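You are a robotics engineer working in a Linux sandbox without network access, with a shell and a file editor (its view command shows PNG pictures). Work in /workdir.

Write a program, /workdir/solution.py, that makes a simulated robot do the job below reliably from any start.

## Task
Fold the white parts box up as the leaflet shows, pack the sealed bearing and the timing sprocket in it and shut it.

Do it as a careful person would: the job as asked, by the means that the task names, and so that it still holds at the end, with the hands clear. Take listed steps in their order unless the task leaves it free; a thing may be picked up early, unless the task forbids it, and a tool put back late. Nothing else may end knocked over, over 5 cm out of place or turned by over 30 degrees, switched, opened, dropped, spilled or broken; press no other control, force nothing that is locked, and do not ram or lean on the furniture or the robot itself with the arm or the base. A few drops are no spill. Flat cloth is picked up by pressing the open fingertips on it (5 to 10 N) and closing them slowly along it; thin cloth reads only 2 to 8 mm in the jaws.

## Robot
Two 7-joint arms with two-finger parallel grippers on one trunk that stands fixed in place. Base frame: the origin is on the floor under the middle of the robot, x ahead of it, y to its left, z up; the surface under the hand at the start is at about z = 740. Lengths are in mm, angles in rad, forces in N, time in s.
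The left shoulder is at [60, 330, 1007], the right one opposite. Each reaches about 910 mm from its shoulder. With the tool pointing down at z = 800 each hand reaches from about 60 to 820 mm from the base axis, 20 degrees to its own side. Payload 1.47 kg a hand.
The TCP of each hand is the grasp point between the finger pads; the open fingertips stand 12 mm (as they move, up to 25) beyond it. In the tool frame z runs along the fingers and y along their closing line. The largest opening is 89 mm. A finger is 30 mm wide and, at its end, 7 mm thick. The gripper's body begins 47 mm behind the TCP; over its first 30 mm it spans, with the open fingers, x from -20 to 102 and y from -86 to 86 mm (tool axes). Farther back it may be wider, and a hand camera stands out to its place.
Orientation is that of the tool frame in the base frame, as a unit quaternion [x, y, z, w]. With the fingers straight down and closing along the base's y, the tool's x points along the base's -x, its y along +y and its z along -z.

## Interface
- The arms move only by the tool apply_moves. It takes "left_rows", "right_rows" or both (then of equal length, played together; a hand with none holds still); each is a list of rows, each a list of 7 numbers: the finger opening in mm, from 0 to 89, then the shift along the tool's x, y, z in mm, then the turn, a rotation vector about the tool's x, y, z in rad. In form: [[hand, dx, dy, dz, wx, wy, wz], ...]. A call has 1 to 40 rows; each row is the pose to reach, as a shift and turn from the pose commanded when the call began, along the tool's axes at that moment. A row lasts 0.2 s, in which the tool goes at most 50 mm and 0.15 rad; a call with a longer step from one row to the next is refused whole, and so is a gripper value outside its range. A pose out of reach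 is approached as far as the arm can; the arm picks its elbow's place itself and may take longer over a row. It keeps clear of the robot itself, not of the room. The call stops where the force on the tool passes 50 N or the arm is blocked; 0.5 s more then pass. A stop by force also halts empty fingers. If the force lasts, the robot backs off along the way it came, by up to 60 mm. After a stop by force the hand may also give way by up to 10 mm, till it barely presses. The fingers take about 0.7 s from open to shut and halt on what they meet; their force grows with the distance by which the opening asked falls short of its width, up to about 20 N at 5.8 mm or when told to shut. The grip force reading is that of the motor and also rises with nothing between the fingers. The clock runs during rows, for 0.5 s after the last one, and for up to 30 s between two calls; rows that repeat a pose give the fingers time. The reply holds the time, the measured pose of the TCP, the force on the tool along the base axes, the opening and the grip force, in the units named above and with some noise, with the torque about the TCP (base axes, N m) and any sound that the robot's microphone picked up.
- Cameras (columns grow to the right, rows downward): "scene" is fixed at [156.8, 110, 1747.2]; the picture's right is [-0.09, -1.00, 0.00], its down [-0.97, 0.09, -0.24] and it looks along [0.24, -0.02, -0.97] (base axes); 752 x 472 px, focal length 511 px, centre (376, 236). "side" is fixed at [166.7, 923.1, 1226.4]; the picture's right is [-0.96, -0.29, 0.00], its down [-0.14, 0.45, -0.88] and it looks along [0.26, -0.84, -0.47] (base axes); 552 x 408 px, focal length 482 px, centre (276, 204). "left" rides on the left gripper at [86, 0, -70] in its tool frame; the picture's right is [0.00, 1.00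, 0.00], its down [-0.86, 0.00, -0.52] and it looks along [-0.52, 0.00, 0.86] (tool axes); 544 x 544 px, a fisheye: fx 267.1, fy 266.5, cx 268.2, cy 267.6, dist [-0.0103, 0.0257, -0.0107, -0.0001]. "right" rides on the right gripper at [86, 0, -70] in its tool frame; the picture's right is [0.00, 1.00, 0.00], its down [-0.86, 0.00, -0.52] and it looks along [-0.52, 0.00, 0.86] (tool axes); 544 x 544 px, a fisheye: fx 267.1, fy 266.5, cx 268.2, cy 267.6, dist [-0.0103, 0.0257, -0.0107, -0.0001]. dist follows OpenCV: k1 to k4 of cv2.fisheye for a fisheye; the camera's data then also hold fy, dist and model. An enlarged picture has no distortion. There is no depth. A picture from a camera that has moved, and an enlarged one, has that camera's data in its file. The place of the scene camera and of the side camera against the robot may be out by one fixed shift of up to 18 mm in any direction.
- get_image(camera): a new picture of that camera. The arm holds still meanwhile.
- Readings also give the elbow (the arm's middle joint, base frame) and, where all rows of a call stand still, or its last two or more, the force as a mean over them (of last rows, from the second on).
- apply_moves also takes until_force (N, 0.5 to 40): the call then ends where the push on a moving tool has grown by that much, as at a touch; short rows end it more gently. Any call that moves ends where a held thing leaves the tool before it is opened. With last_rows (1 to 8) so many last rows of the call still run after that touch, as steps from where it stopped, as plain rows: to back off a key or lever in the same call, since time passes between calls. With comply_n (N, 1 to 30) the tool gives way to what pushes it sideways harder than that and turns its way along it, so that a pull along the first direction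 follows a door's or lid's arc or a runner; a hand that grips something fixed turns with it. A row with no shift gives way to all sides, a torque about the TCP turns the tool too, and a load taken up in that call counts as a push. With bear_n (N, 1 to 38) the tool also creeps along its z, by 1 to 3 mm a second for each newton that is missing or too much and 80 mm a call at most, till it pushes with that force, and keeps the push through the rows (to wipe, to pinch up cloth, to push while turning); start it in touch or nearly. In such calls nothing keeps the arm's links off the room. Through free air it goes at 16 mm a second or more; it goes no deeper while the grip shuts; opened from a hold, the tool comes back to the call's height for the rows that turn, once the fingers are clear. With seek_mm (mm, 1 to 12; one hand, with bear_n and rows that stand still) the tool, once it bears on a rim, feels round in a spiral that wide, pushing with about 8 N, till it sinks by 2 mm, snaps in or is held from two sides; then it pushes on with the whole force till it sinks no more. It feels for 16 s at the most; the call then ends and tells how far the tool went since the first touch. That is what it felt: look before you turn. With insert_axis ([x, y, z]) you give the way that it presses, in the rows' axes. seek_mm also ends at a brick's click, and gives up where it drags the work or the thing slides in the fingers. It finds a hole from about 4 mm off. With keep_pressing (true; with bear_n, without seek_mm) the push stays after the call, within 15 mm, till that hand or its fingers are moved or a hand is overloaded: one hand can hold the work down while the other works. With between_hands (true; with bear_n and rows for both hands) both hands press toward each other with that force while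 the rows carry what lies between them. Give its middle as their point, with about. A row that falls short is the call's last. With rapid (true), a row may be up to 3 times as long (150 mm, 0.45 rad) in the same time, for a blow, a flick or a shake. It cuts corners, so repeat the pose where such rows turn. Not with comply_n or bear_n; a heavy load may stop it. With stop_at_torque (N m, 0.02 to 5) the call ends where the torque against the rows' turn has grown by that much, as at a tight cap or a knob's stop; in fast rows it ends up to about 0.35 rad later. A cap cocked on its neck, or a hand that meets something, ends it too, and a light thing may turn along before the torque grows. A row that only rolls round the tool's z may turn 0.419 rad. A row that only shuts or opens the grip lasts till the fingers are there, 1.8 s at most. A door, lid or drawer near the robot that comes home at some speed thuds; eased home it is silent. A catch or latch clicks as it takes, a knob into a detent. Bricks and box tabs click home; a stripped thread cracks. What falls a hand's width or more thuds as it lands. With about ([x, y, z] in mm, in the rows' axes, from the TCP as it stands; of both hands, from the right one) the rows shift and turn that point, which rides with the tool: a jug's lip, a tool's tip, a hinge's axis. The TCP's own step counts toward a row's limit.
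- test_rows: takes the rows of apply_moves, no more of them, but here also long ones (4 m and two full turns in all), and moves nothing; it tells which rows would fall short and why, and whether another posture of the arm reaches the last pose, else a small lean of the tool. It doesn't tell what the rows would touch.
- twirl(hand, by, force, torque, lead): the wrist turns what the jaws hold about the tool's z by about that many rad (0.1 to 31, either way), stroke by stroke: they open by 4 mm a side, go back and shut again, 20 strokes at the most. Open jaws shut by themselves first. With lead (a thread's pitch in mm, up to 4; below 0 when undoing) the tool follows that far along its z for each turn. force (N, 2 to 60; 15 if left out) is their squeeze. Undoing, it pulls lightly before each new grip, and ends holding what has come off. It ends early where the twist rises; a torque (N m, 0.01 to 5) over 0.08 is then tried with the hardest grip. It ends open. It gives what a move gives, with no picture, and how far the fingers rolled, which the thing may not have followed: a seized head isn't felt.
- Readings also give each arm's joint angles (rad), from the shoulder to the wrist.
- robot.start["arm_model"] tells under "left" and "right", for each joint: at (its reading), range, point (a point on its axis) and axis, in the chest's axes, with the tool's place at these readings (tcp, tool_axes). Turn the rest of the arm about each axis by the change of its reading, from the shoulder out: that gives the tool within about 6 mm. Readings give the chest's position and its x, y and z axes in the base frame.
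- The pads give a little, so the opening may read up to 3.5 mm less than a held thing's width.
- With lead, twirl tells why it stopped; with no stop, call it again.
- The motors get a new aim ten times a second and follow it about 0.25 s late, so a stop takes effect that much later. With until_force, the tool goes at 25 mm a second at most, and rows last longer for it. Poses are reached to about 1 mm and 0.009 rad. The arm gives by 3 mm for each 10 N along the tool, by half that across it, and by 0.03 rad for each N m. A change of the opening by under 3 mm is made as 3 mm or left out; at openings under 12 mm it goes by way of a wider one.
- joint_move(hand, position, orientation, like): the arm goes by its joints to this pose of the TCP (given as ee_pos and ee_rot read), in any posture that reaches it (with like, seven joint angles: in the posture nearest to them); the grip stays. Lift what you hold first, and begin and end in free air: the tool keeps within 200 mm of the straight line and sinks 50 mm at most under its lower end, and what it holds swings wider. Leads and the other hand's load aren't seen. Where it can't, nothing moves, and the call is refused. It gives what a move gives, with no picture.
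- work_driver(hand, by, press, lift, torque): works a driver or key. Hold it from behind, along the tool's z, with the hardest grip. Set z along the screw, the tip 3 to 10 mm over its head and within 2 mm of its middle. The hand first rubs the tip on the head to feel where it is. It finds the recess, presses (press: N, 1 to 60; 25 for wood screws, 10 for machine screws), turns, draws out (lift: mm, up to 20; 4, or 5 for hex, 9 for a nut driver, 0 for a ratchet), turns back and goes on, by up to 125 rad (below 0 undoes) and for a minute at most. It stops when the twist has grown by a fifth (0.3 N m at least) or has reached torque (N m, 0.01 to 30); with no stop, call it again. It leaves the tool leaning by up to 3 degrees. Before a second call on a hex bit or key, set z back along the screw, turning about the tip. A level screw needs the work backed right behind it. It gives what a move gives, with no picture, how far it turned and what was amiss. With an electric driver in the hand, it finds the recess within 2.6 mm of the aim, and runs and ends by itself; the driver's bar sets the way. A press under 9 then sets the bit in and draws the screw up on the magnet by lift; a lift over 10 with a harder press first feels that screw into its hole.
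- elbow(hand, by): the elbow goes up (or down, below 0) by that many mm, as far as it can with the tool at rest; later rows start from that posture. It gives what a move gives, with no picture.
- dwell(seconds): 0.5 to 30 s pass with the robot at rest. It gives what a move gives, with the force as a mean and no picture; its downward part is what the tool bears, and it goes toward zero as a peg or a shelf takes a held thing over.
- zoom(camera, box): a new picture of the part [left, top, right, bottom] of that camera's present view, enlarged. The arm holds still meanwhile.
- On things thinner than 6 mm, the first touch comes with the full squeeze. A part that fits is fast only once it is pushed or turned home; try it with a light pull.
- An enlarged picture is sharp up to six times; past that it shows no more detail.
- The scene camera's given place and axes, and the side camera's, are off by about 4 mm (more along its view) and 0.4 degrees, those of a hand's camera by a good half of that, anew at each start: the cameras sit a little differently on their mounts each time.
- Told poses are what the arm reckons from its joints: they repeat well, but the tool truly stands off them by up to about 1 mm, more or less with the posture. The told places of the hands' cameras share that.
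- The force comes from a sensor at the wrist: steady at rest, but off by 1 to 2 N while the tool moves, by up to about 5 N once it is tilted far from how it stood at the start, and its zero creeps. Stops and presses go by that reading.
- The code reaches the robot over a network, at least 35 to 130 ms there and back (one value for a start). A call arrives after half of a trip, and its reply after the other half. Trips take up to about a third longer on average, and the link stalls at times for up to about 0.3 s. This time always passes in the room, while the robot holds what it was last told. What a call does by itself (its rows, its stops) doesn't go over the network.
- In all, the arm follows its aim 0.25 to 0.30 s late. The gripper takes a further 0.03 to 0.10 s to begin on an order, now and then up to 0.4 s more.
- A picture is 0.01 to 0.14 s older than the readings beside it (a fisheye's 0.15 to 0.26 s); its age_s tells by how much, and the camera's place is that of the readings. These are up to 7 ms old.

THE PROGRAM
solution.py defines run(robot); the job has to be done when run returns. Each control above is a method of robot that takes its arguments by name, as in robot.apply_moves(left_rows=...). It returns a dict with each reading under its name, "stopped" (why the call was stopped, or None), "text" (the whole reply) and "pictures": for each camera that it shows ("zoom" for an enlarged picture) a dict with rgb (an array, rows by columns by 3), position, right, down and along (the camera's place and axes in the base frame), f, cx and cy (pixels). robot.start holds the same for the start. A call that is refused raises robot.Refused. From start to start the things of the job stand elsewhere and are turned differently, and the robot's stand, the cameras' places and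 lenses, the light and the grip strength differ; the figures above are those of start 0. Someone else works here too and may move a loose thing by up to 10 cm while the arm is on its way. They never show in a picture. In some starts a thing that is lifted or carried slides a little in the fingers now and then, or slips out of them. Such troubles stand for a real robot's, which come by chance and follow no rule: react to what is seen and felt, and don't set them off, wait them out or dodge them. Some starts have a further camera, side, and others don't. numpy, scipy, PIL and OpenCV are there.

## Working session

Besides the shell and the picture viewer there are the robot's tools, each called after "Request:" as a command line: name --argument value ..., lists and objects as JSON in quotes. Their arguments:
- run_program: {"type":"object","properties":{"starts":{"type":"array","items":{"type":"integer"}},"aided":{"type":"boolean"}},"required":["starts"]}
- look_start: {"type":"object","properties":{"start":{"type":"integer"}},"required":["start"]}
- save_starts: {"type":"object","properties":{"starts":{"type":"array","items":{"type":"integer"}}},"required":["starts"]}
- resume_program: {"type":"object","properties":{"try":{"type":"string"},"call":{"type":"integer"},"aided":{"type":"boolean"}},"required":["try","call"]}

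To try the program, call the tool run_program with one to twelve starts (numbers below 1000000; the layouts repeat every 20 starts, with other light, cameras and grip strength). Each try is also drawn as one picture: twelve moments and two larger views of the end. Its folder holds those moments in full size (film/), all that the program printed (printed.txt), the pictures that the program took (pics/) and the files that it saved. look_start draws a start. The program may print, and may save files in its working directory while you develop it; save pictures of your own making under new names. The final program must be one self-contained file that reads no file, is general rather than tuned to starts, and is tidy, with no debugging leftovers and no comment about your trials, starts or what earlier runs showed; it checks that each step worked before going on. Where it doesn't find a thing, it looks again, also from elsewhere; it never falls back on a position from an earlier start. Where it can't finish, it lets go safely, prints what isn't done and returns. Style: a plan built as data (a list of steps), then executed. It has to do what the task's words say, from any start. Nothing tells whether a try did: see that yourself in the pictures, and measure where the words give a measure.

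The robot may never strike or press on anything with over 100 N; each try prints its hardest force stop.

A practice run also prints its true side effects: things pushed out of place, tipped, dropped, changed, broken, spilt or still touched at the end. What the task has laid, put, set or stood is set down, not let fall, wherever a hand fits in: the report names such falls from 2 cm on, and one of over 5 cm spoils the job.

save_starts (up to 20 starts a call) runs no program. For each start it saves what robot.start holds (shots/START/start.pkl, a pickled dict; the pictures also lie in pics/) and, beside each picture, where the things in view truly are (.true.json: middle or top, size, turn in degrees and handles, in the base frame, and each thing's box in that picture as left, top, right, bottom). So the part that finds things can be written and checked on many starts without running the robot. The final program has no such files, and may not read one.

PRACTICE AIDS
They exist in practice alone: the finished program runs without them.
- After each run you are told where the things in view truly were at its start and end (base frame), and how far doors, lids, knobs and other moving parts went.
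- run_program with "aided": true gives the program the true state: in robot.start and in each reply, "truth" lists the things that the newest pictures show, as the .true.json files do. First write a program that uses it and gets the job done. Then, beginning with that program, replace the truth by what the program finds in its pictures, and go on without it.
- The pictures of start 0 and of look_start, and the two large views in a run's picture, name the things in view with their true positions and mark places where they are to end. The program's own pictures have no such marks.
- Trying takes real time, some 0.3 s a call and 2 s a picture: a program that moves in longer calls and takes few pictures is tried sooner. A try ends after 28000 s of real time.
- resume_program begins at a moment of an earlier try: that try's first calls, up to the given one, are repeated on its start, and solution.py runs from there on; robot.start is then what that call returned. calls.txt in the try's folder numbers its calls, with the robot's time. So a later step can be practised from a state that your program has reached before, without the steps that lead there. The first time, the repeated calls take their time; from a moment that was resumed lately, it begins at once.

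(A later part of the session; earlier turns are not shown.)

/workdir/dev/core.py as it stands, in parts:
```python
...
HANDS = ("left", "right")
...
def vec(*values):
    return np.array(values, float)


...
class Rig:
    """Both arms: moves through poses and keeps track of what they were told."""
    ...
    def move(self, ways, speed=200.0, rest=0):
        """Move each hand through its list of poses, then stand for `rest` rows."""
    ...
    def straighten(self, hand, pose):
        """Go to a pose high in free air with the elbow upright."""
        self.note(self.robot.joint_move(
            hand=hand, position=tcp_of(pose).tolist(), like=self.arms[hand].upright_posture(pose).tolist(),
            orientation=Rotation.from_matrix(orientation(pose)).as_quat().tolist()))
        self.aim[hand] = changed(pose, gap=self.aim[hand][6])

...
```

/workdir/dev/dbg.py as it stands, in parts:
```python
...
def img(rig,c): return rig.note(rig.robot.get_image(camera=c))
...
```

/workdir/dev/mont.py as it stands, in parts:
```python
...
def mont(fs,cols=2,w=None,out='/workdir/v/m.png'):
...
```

```bash
cd /workdir/dev; for f in x1 x6 x4 x7 x8 x9 x10 x11 x17 x18; do echo "=== $f"; cat $f.py; done; cat mont.py
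```

```text
=== x1
def home(rig):
    rig.move({h:[vec(420,y,1040,0,0,0,0)] for h,y in (('left',200),('right',-200))}) if False else None
    for h,y in (('left',200),('right',-200)): rig.straighten(h,vec(420,y,1020,0,0,0,0))
def drag(rig,box,goal):
    sp={'right':((0,-30,3),-90-180,(0,-15)),'left':((0,200,3),270,(0,15))}
    sp={'right':((0,-30,3),-90,(0,-15)),'left':((0,220,3),90,(0,15))}
    sp={'right':((0,-30,3),-30,(0,-10)),'left':((0,220,3),30,(0,10))}
    spots={h:box.pose(*a) for h,a in sp.items()}
    rig.travel({h:hover(p) for h,p in spots.items()})
    press_down(rig,spots,8)
    a=dict(rig.aim); way={h:[] for h in HANDS}
    n=int(max(np.linalg.norm(goal.pose(*sp[h])[:3]-spots[h][:3]) for h in HANDS)/8)+1
    for t in np.linspace(0,1,n+1)[1:]:
        f=Frame(*(box.origin+(goal.origin-box.origin)*t)[:2],box.yaw+(goal.yaw-box.yaw)*t)
        for h in HANDS: way[h].append(a[h]+f.pose(*sp[h])-spots[h])
    rig.move(way,speed=50,rest=2)
    report(rig,goal,'dragged')
    rig.move({h:[shifted(rig.aim[h],UP*20)] for h in HANDS},speed=50)
def side(rig,box,s):
    c=Crease(rig,box,'right',0,(86.5*s,0),(s,0))
    rig.travel({'right':c.pose(57,8)},height=75)
    for i in range(2):
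        edge,floor,ok=c.prise(52); report(rig,box,'prised')
        rig.go('right',c.pose(edge+4,c.where()[1]),c.pose(edge+4,floor+3),speed=50)
        if ok: break
    report(rig,box,'rest')
    c.at=c.at+[edge*s-52*s,-25,0]
    way=c.fold_over(52,floor,138); report(rig,box,'over')
    rig.go('right',*way[:11:-2],speed=80); rig.go('right',changed(rig.aim['right'],z=820),speed=80); report(rig,box,'rest')
def run(robot):
    rig=Rig(robot); home(rig); joints(rig)
    box=true_frame(rig); drag(rig,box,Frame(455,0,0)); joints(rig)
    box=true_frame(rig); print(box.origin,box.yaw)
    spot=box.pose((0,35,3),270,(0,28))
    rig.travel({'left':hover(spot),'right':box.pose((-160,0,100),0)},height=80)
    press_down(rig,{'left':spot},HOLD_FORCE); joints(rig)
    side(rig,box,-1); joints(rig)
    rig.go('right',box.pose((-60,-90,85),0),box.pose((160,-90,85),0),box.pose((160,0,85),0))
    side(rig,box,1); joints(rig)
    rig.go('left',changed(rig.pose('left'),z=830),speed=60)
    report(rig,box,'end')
=== x6
def grip(rig,h,gap,rest=5):
    rig.go(h,changed(rig.aim[h],gap=gap),rest=rest)
def ear(rig,box,s,e,top=172):
    H,W=('left','right') if e<0 else ('right','left')
    hp=box.pose((86.5*s,-e*42,28),-e*270,(0,-e*20),gap=56)
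    def arc(d):
        a=np.radians(d); u=vec(-s*np.sin(a),e*np.cos(a),0); n=vec(s*np.cos(a),e*np.sin(a),0)
        return box.pose(vec(86.5*s,88.3*e,22)+38*u+n*(1.5+np.abs(n)@[15,10,0]),0)
    rig.travel({H:hp,W:changed(arc(-12),z=TABLE_Z+85)},height=85)
    grip(rig,H,0)
    rig.go(W,arc(-12),speed=100)
    way=[arc(d) for d in np.linspace(-6,top,30)]
    rig.go(W,*way,speed=60,rest=2)
    rig.go(W,*way[:13:-2],speed=100)
    rig.go(W,changed(rig.aim[W],z=TABLE_Z+85))
    grip(rig,H,56); rig.go(H,changed(rig.aim[H],z=TABLE_Z+85)); report(rig,box,'rest')
def run(robot):
    rig=Rig(robot)
    for s,e in ((-1,-1),(1,-1),(1,1),(-1,1)):
        box=true_frame(rig); ear(rig,box,s,e,120 if e<0 else 172)
    box=true_frame(rig)
    spot=box.pose((0,28,3),270,(0,17))
    c=Crease(rig,box,'right',-270,(0,-91.5),(0,-1))
    rig.travel({'left':hover(spot),'right':c.pose(113,8)},height=85)
    press_down(rig,{'left':spot},HOLD_FORCE)
    rep=lambda t:report(rig,box,t,at=(0,-90,40),half=70)
    edge,floor,ok=c.prise(107.8,force=6,upto=42,sag=3); rep('prised')
    rig.go('right',c.pose(60,72),c.pose(40,80),c.pose(15,88),speed=40,rest=2); rep('up')
    for a,z in ((0,92),(-15,90),(-30,84),(-40,72),(-48,64),(-68,58),(-70,50),(-68,42)):
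        rig.go('right',c.pose(a,z),speed=40,rest=2); rep((a,z))
        if rig.force('right')[2]>20: break
=== x4
def run(robot):
    rig=Rig(robot)
    box=true_frame(rig)
    c=Crease(rig,box,'right',-270,(0,-91.5),(0,-1))
    rep=lambda t:report(rig,box,t,at=(0,-90,40),half=70)
    rig.go('right',*[c.pose(a,z) for a,z in ((0,92),(-15,90),(-30,84),(-40,72),(-42,65))],speed=40,rest=2); rep('rolled')
    let_up(rig,['left'],85); rep('free')
    box=true_frame(rig); c.box=box
    rig.travel({'left':box.pose((0,88.3,58),270,gap=89)},height=85)
    for z in (34,28,23):
        rig.go('left',box.pose((0,88.3,z),270,gap=89),speed=25,rest=2); rep(z)
    for a,z in ((-43,55),(-43,45),(-41,36)):
        rig.go('right',c.pose(a,z),speed=30,rest=2); rep((a,z))
        if rig.force('right')[2]>15: break
=== x7
def run(robot):
    rig=Rig(robot)
    box=true_frame(rig)
    c=Crease(rig,box,'right',-270,(0,-91.5),(0,-1))
    rep=lambda t:report(rig,box,t,at=(0,-90,40),half=70)
    rig.go('right',c.pose(-43,57),c.pose(-72,56),speed=30,rest=2); rep('fwd')
    for h in (105,120,135):
        p=hook_point(90,h*.6,h*.4,40)
        rig.go('right',box.pose(p+[0,15,-3],-270),speed=30,rest=2); rep(h)
        if rig.force('right')[2]>25: break
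    rig.go('right',c.pose(-72,50),c.pose(-60,70),c.pose(-30,100),c.pose(0,110),speed=50,rest=2); rep('released')
=== x8
def roll_pose(box,F,h,r=36):
    p=hook_point(F,h*.58,h*.42,r)
    lean=min(40,(180-h)/2)
    gap=min(62,(p[1]+93.5)/np.cos(np.radians(lean))) if h>95 else 62
    return jaws(box,p,lean,gap)
def run(robot):
    rig=Rig(robot)
    box=true_frame(rig)
    rep=lambda t:report(rig,box,t,at=(0,-90,40),half=70)
    p=roll_pose(box,60,60)
    rig.travel({'right':shifted(p,UP*10)},height=110); rep('over'); joints(rig)
    for F,h in ((75,75),(87,92),(90,115),(90,135),(90,150),(90,165)):
        rig.go('right',roll_pose(box,F,h),speed=30,rest=2); rep((F,h))
    p=roll_pose(box,90,180)
    rig.go('right',p,speed=30,rest=3); rep(180)
    rig.go('right',changed(p,gap=0),rest=4); rep('shut')
    rig.go('right',changed(p,gap=40),rest=4); rep('open')
=== x9
def run(robot):
    rig=Rig(robot)
    for h in HANDS: rig.aim[h]=rig.pose(h)
    rig.aim['right'][6]=19.8
    box=true_frame(rig)
    rep=lambda t:report(rig,box,t,at=(-30,-90,30),half=50)
    def P(z,lean,gap,w): return changed(box.pose((0,-93+w/2,z),-180,(0,-lean)),gap=gap)
    for a in ((18,7,30,30),(5,7,30,30),(5,5,0,18),(5,12,0,16),(5,0,0,11),(5,0,40,11)):
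        try: rig.go('right',P(*a),speed=30,rest=4)
        except Failed as e: print(e)
        rep(a); print(rig.reading['right_gripper_force'])
    rig.go('right',changed(rig.aim['right'],z=860)); rep('up')
=== x10
def run(robot):
    rig=Rig(robot); print(robot.start.keys())
    rig.go('left',changed(rig.aim['left'],z=860))
    box=true_frame(rig)
    rep=lambda t:report(rig,box,t,at=(-50,-90,30),half=40)
    rep('free')
    spot=box.pose((0,-88,56),-270)
    rig.travel({'right':hover(spot)},height=100)
    for f in (8,16,25,35):
        rig.bear({'right':(changed(spot,z=min(spot[2],rig.pose('right')[2])),UP*f)}); rep(f)
    let_up(rig,['right'],120); rep('up')
    print({k:v for k,v in TRUTH['inner wall'].items()})
=== x11
def panel(rig,box,c,length,top,shift,name):
    h=c.hand; rep=lambda t:report(rig,box,name+t,cam='scene',at=(0,240,10),half=70)
    for i in range(3):
        edge,floor,ok=c.prise(length,force=11+2*i); rep('prised')
        rig.go(h,c.pose(edge+4,c.where()[1]),c.pose(edge+4,floor+3),speed=50)
        if ok: break
    c.at=c.at+c.out*(edge-length)+shift
    way=c.fold_over(length,floor,top); rep('over'); joints(rig)
    rig.go(h,*way[:9:-2],speed=80); rig.go(h,changed(rig.aim[h],z=820),speed=80); rep('rest')
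def run(robot):
    rig=Rig(robot)
    for s in (-1,1):
        box=true_frame(rig,'scene')
        spot=box.pose((-15*s,188,3),-270,(-10*s,-10))
        c=Crease(rig,box,'left',90+90*s,(82*s,228),(s,0))
        reach(rig,{'right':hover(spot),'left':c.pose(49.3,8)})
        press_down(rig,{'right':spot},HOLD_FORCE); joints(rig)
        panel(rig,box,c,44.3,173,[0,32,0],'W')
        let_up(rig,['right'],100)
    box=true_frame(rig,'scene')
    spot=box.pose((0,200,3),-270,(0,-10))
    c=Crease(rig,box,'left',270,(0,316),(0,1))
    reach(rig,{'right':hover(spot),'left':c.pose(52,8)})
    press_down(rig,{'right':spot},HOLD_FORCE); joints(rig)
    panel(rig,box,c,46.5,177,[0,0,0],'P')
    let_up(rig,['right'],100); report(rig,box,'end',at=(0,200,10),half=200)
=== x17
ONLY='B L W- P'.split()
def run(robot):
    rig=Rig(robot)
    box=true_frame(rig,'scene')
    rep=lambda t:report(rig,box,t,cam='scene',at=(0,30,50),half=100)
    spot=box.pose((0,-36,3),-270,(0,-18))
    reach(rig,{'right':hover(spot),'left':edge(box,vec(0,356,10),50)})
    press_down(rig,{'right':spot},24)
    def arc(d,r): return edge(box,lid_point(0,d,r),50)
    rig.go('left',arc(2.8,180),speed=40)
    rig.go('left',*[arc(d,180) for d in range(5,61,5)],speed=80)
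    rig.go('left',*[arc(d,180) for d in range(55,9,-5)],arc(8,158),speed=120)
    rig.go('left',*[arc(d,158) for d in range(10,86,5)],speed=110)
    rig.go('left',edge(box,lid_point(0,85,60),50),edge(box,lid_point(0,80,10),50),speed=80,rest=2); rep('low')
    def p1(b): return edge(box,lid_point(b,80-b*.4,9),50)
    rig.go('left',*map(p1,np.arange(5,51,5)),speed=30,rest=2); rep(50)
    rig.go('left',*[edge(box,back_point(b,46),50) for b in (50,60,70,82)],speed=30,rest=2); rep(82)
    rig.go('left',*[edge(box,back_point(b,46),50) for b in (70,55,40)],edge(box,back_point(30,51)+vec(0,12,-3),50),speed=50,rest=2); rep('rest')
    let_up(rig,['right'],80)
    for name,x in (('sealed bearing',-35),('timing sprocket',35)):
        img(rig,'scene')
        c=TRUTH[name]['centre']
        g=vec(c[0],c[1],TABLE_Z+2,0,0,0,76)
        reach(rig,{'right':g})
        rig.go('right',changed(g,gap=40),rest=3)
        box=true_frame(rig,'scene')
        p=box.pose((x,-5,5),0,gap=40)
        rig.travel({'right':shifted(p,UP*8)},height=90)
        rig.go('right',p,speed=20,rest=2)
        rig.go('right',changed(p,gap=62),rest=3); rig.go('right',changed(rig.aim['right'],z=840))
    box=true_frame(rig,'scene')
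    stop=front_edge(box,vec(0,-94,42),58)
    reach(rig,{'right':shifted(stop,vec(0,-12,0))})
    rig.go('right',stop,speed=40,rest=2); rep('stop')
    def p2(b,l,r,lean): return edge(box,lid_point(b,l,r),lean)
    rig.go('left',p2(33,40,25,50),p2(45,45,25,50),p2(60,50,25,50),speed=40,rest=2); rep(60)
    rig.go('left',p2(75,55,25,50),p2(87,58,25,45),speed=40,rest=2); rep(87)
    rig.go('left',p2(87,66,60,30),speed=40,rest=2); rep(66)
    def f(l,p,s=22): return front_edge(box,flap_point(88,l,p,s),45)
    rig.go('right',shifted(stop,vec(0,-40,0)),shifted(f(58,55),vec(0,-40,0)),f(58,55),speed=80)
    rig.go('right',f(70,62),speed=30,rest=2); rep('flap')
    rig.go('left',p2(87,40,60,30),edge(box,vec(0,112,85),50),edge(box,vec(0,108,40),50),speed=80)
    rig.go('left',edge(box,back_point(88,40),50),speed=30,rest=2); rep('behind')
    for l,p in ((71,80),(72,102),(79,100)):
        rig.go('right',f(l,p),speed=30,rest=2); rep((l,p))
    rig.go('right',shifted(rig.aim['right'],vec(0,-20,10)),speed=40,rest=2); rep('off')
=== x18
ONLY='B L W- W+ P'.split()
def run(robot):
    rig=Rig(robot)
    box=true_frame(rig,'scene')
    rep=lambda t:report(rig,box,t,cam='scene',at=(0,0,40),half=65)
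    rig.go('right',changed(rig.aim['right'],z=TABLE_Z+60),speed=30)
    rig.go('right',shifted(rig.aim['right'],vec(0,-15,0)),speed=50,rest=2); rep('off')
    rig.note(robot.dwell(seconds=4)); rep('wait')
    top=lambda y,z:box.pose((0,y,z),-180,(0,-30))
    rig.go('right',top(-100,100),top(-62,100),speed=100)
    rig.go('right',top(-66,54),speed=40,rest=2); rep('down')
    rig.bear({'right':(top(-66,55),UP*8)}); rep('pressed')
    rig.note(robot.dwell(seconds=8))
    rig.go('right',top(-66,90),speed=30,rest=2); rep('released')
    rig.go('left',shifted(rig.aim['left'],vec(0,25,0)),speed=30,rest=2); rep('free')
    rig.move({h:[shifted(rig.aim[h],vec(0,100*s,100))] for h,s in (('left',1),('right',-1))})
    for i in range(2):
        rig.note(robot.dwell(seconds=20)); rep('later'); print(TRUTH['lid']['now'],TRUTH['back wall']['now'])
import sys,glob
from PIL import Image, ImageDraw
def mont(fs,cols=2,w=None,out='/workdir/v/m.png'):
    ims=[Image.open(f).convert('RGB') for f in fs]
    if w: ims=[i.resize((w,int(i.height*w/i.width)),Image.LANCZOS) for i in ims]
    W=max(i.width for i in ims); H=max(i.height for i in ims)
    im=Image.new('RGB',(W*cols,H*((len(ims)+cols-1)//cols)))
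    for k,i in enumerate(ims):
        ImageDraw.Draw(i).text((3,3),fs[k].split('/')[-1][:-4],fill=(255,255,0))
        im.paste(i,((k%cols)*W,(k//cols)*H))
    im.save(out)
if __name__=='__main__':
    # mont.py run(-1 = last) pattern cols width [slice]
    runs=sorted(glob.glob('/workdir/runs/*'),key=lambda r:int(r.split('/')[-1].split('_')[0]))
    k=int(sys.argv[1]); r=runs[k] if k<0 else [x for x in runs if int(x.split('/')[-1].split('_')[0])==k][0]
    fs=sorted(sum([glob.glob(r+'/pics/*'+p+'*.png') for p in sys.argv[2].split(',')],[]))
    if len(sys.argv)>5: fs=eval('fs['+sys.argv[5]+']')
    print(r,[f.split('/')[-1] for f in fs])
    mont(fs,int(sys.argv[3]),int(sys.argv[4]) or None)
```

```bash
cd /workdir; ls runs | tr '\n' ' '; echo; ls shots/7 shots/7/pics; cat shots/7/pics/*left*.true.json | head -c 3000; echo; cat shots/7/pics/000_left.json
```

```text
002_start10 003_start7 004_start7 005_start7 006_start7 007_start7 008_start7 009_start7 010_start7 011_start7 012_start7 013_start7 014_start7 015_start7 016_start7 017_start7 018_start7 019_start7 020_start7 021_start7 022_start7 023_start7 024_start7 025_start7 026_start7 027_start7 028_start7 029_start7 030_start7 031_start7 032_start7 033_start7 034_start7 035_start7 036_start7 037_start7 038_start7 039_start7 040_start7 041_start7 042_start7 043_start7 044_start7 045_start7 046_start7 047_start7 048_start7 049_start7 
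shots/7:
pics
start.pkl

shots/7/pics:
000_left.json
000_left.png
000_left.true.json
000_right.json
000_right.png
000_right.true.json
000_scene.json
000_scene.png
000_scene.true.json
000_side.json
000_side.png
000_side.true.json
{"time_s": 0.0, "things": [{"name": "white parts box", "centre": [490.0, 57.0, 741.0], "size": [173.0, 183.0, 3.0], "yaw": 1.0, "tilt": 0, "foot_top_z": [740.0, 743.0], "box": [149, 152, 299, 275]}, {"name": "sealed bearing", "centre": [323.0, -253.0, 749.0], "size": [50.0, 50.0, 18.0], "yaw": -153.0, "tilt": 0, "foot_top_z": [740.0, 758.0], "box": [11, 109, 53, 160]}, {"name": "white parts box inside", "top": [489.0, 59.0, 743.0], "size": [146.0, 146.0], "yaw": 1.0}, {"name": "timing sprocket", "centre": [423.0, -283.0, 750.0], "size": [49.0, 49.0, 20.0], "yaw": 103.0, "tilt": 0, "foot_top_z": [740.0, 760.0], "box": [17, 178, 46, 216]}, {"name": "white parts box back wall", "centre": [487.0, 174.0, 741.0], "moves": "turns", "axis": [1.0, 0.03, 0.0], "pivot": [487.0, 148.0, 741.0], "now": -0.0, "shut_open": [90.0, 0.0], "box": [293, 151, 342, 271]}, {"name": "white parts box left side", "centre": [377.0, 54.0, 741.0], "moves": "turns", "axis": [-0.03, 1.0, 0.0], "pivot": [403.0, 55.0, 741.0], "now": 0.0, "shut_open": [90.0, 0.0], "box": [147, 112, 296, 164]}, {"name": "white parts box left back ear", "centre": [375.0, 171.0, 741.0], "handles": [[384.0, 193.0, 741.0]], "moves": "turns", "axis": [1.0, 0.03, 0.0], "pivot": [375.0, 142.0, 741.0], "now": 0.0, "shut_open": [90.0, 0.0], "box": [293, 113, 344, 153]}, {"name": "white parts box right side", "centre": [602.0, 60.0, 741.0], "moves": "turns", "axis": [0.03, -1.0, 0.0], "pivot": [576.0, 59.0, 741.0], "now": 0.0, "shut_open": [90.0, 0.0], "box": [179, 271, 294, 302]}, {"name": "white parts box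 right back ear", "centre": [598.0, 176.0, 741.0], "handles": [[594.0, 198.0, 741.0]], "moves": "turns", "axis": [1.0, 0.03, 0.0], "pivot": [600.0, 148.0, 741.0], "now": 0.0, "shut_open": [90.0, 0.0], "box": [293, 271, 331, 298]}, {"name": "white parts box front wall", "centre": [493.0, -60.0, 741.0], "moves": "turns", "axis": [-1.0, -0.03, 0.0], "pivot": [492.0, -35.0, 741.0], "now": -0.0, "shut_open": [90.0, 0.0], "box": [116, 159, 182, 276]}, {"name": "white parts box lid", "centre": [484.0, 286.0, 741.0], "moves": "turns", "axis": [1.0, 0.03, 0.0], "pivot": [486.0, 199.0, 741.0], "now": 0.0, "shut_open": [90.0, 0.0], "box": [325, 152, 456, 269]}, {"name": "white parts box left front ear", "centre": [381.0, -64.0, 741.0], "handles": [[391.0, -86.0, 741.0]], "moves": "turns", "axis": [-1.0, -0.03, 0.0], "pivot": [379.0, -34.0, 741.0], "now": -0.0, "shut_open": [90.0, 0.0], "box": [110, 125, 162, 168]}, {"name": "white parts box left lid wing", "centre": [382.0, 287.0, 741.0], "handles": [[366.0, 298.0, 741.0]], "moves": "turns", "axis": [-0.03, 1.0, 0.0], "pivot": [402.0, 284.0, 741.0], "now": 0.0, "shut_open": [90.0, 0.0], "box": [338, 121, 445, 171]}, {"name": "white parts box wall top", "centre": [493.0, -89.0, 741.0], "moves": "turns", "axis": [-1.0, -0.03, 0.0], "pivot": [493.0, -86.0, 741.0], "now": -0.0, "shut_open": [90.0, 0.0], "box": [112, 166, 153, 274]}, {"name": "white parts box right front 
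{"position": [364.4, 107.8, 1074.6], "right": [-0.0041, 1.0, 0.0004], "down": [0.8549, 0.0034, 0.5188], "along": [0.5188, 0.0024, -0.8549], "f": 267.1, "cx": 268.2, "cy": 267.6, "fy": 266.5, "dist": [-0.0103, 0.0257, -0.0107, -0.0001], "model": "fisheye", "age_s": 0.192}
```

View /workdir/start0/pics/000_scene.png

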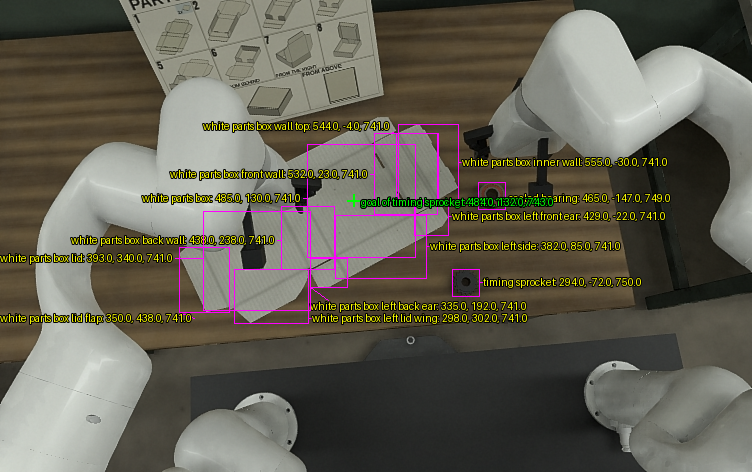

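```bash
cd /workdir/dev; cat > /tmp/m1.py <<'E'
import sys; sys.path.insert(0,'/workdir/dev')
from mont import mont
mont([f'/workdir/shots/{i}/pics/000_scene.png' for i in range(20)],4,470)
E
python3 /tmp/m1.py
```

```text
(no output)
```

View /workdir/v/m.png

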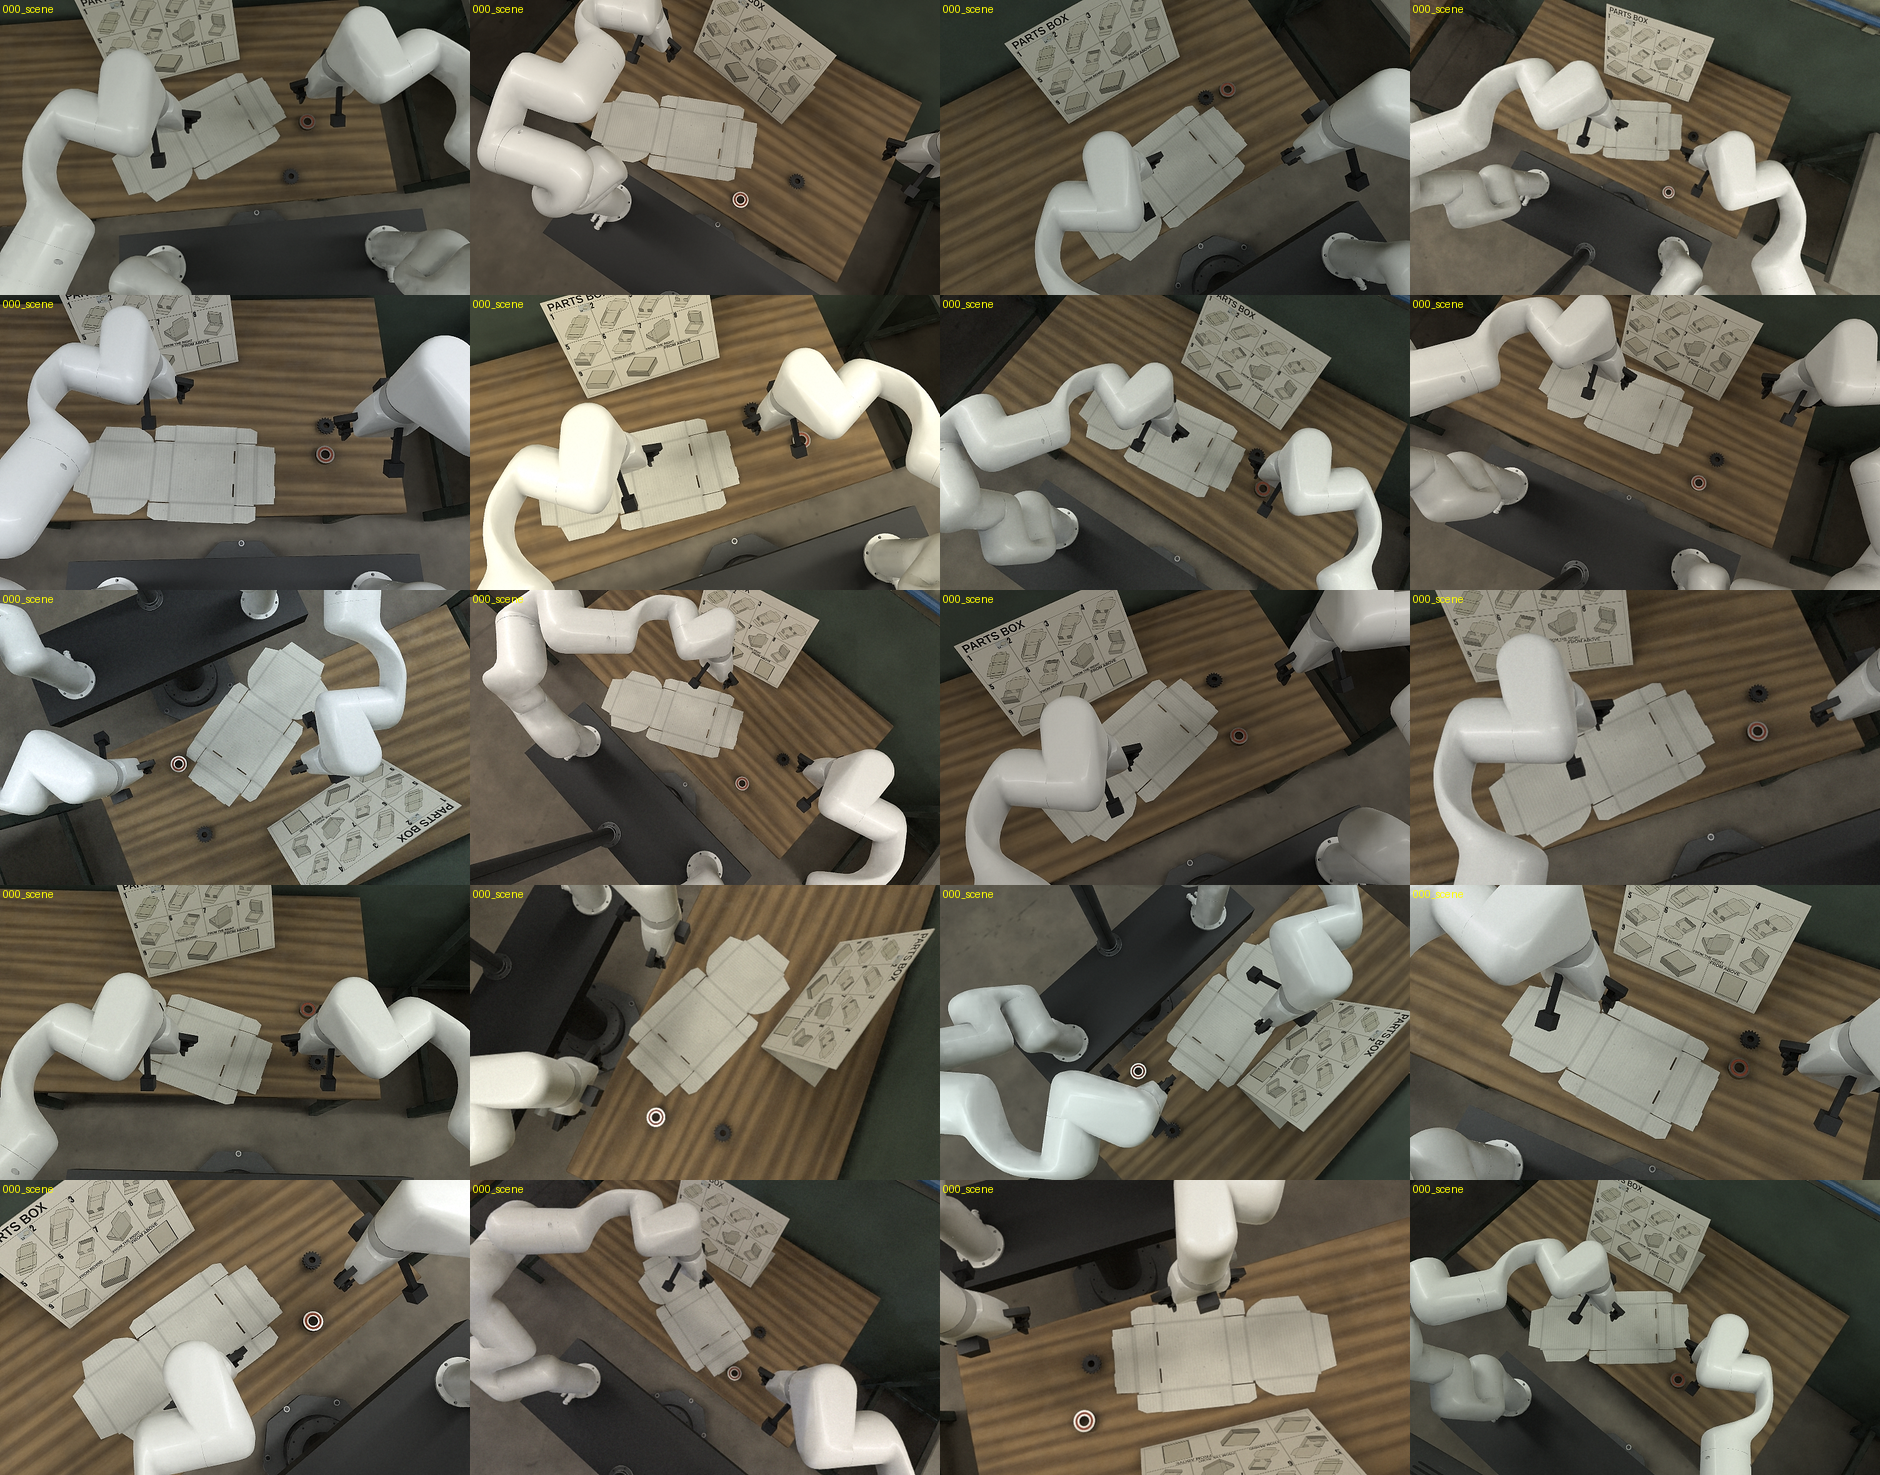

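```bash
cd /workdir/dev; cat > x19.py <<'E'
import pickle
def run(robot):
    rig=Rig(robot); out=[]
    def snap():
        for h in HANDS:
            r=img(rig,h); out.append((h,r['pictures'][h],r.get('truth')))
    for h,y in (('left',200),('right',-200)): rig.straighten(h,vec(420,y,1020,0,0,0,0))
    rig.move({h:[vec(420,y,1020,0,0,0,0)] for h,y in (('left',200),('right',-200))},rest=4); snap()
    rig.move({h:[vec(440,y,1020,np.sign(y)*180,0,0,0)] for h,y in (('left',200),('right',-200))},rest=2); snap()
    pickle.dump(out,open('looks.pkl','wb'))
E
./mk core.py dbg.py x19.py
```

```text
(no output)
```

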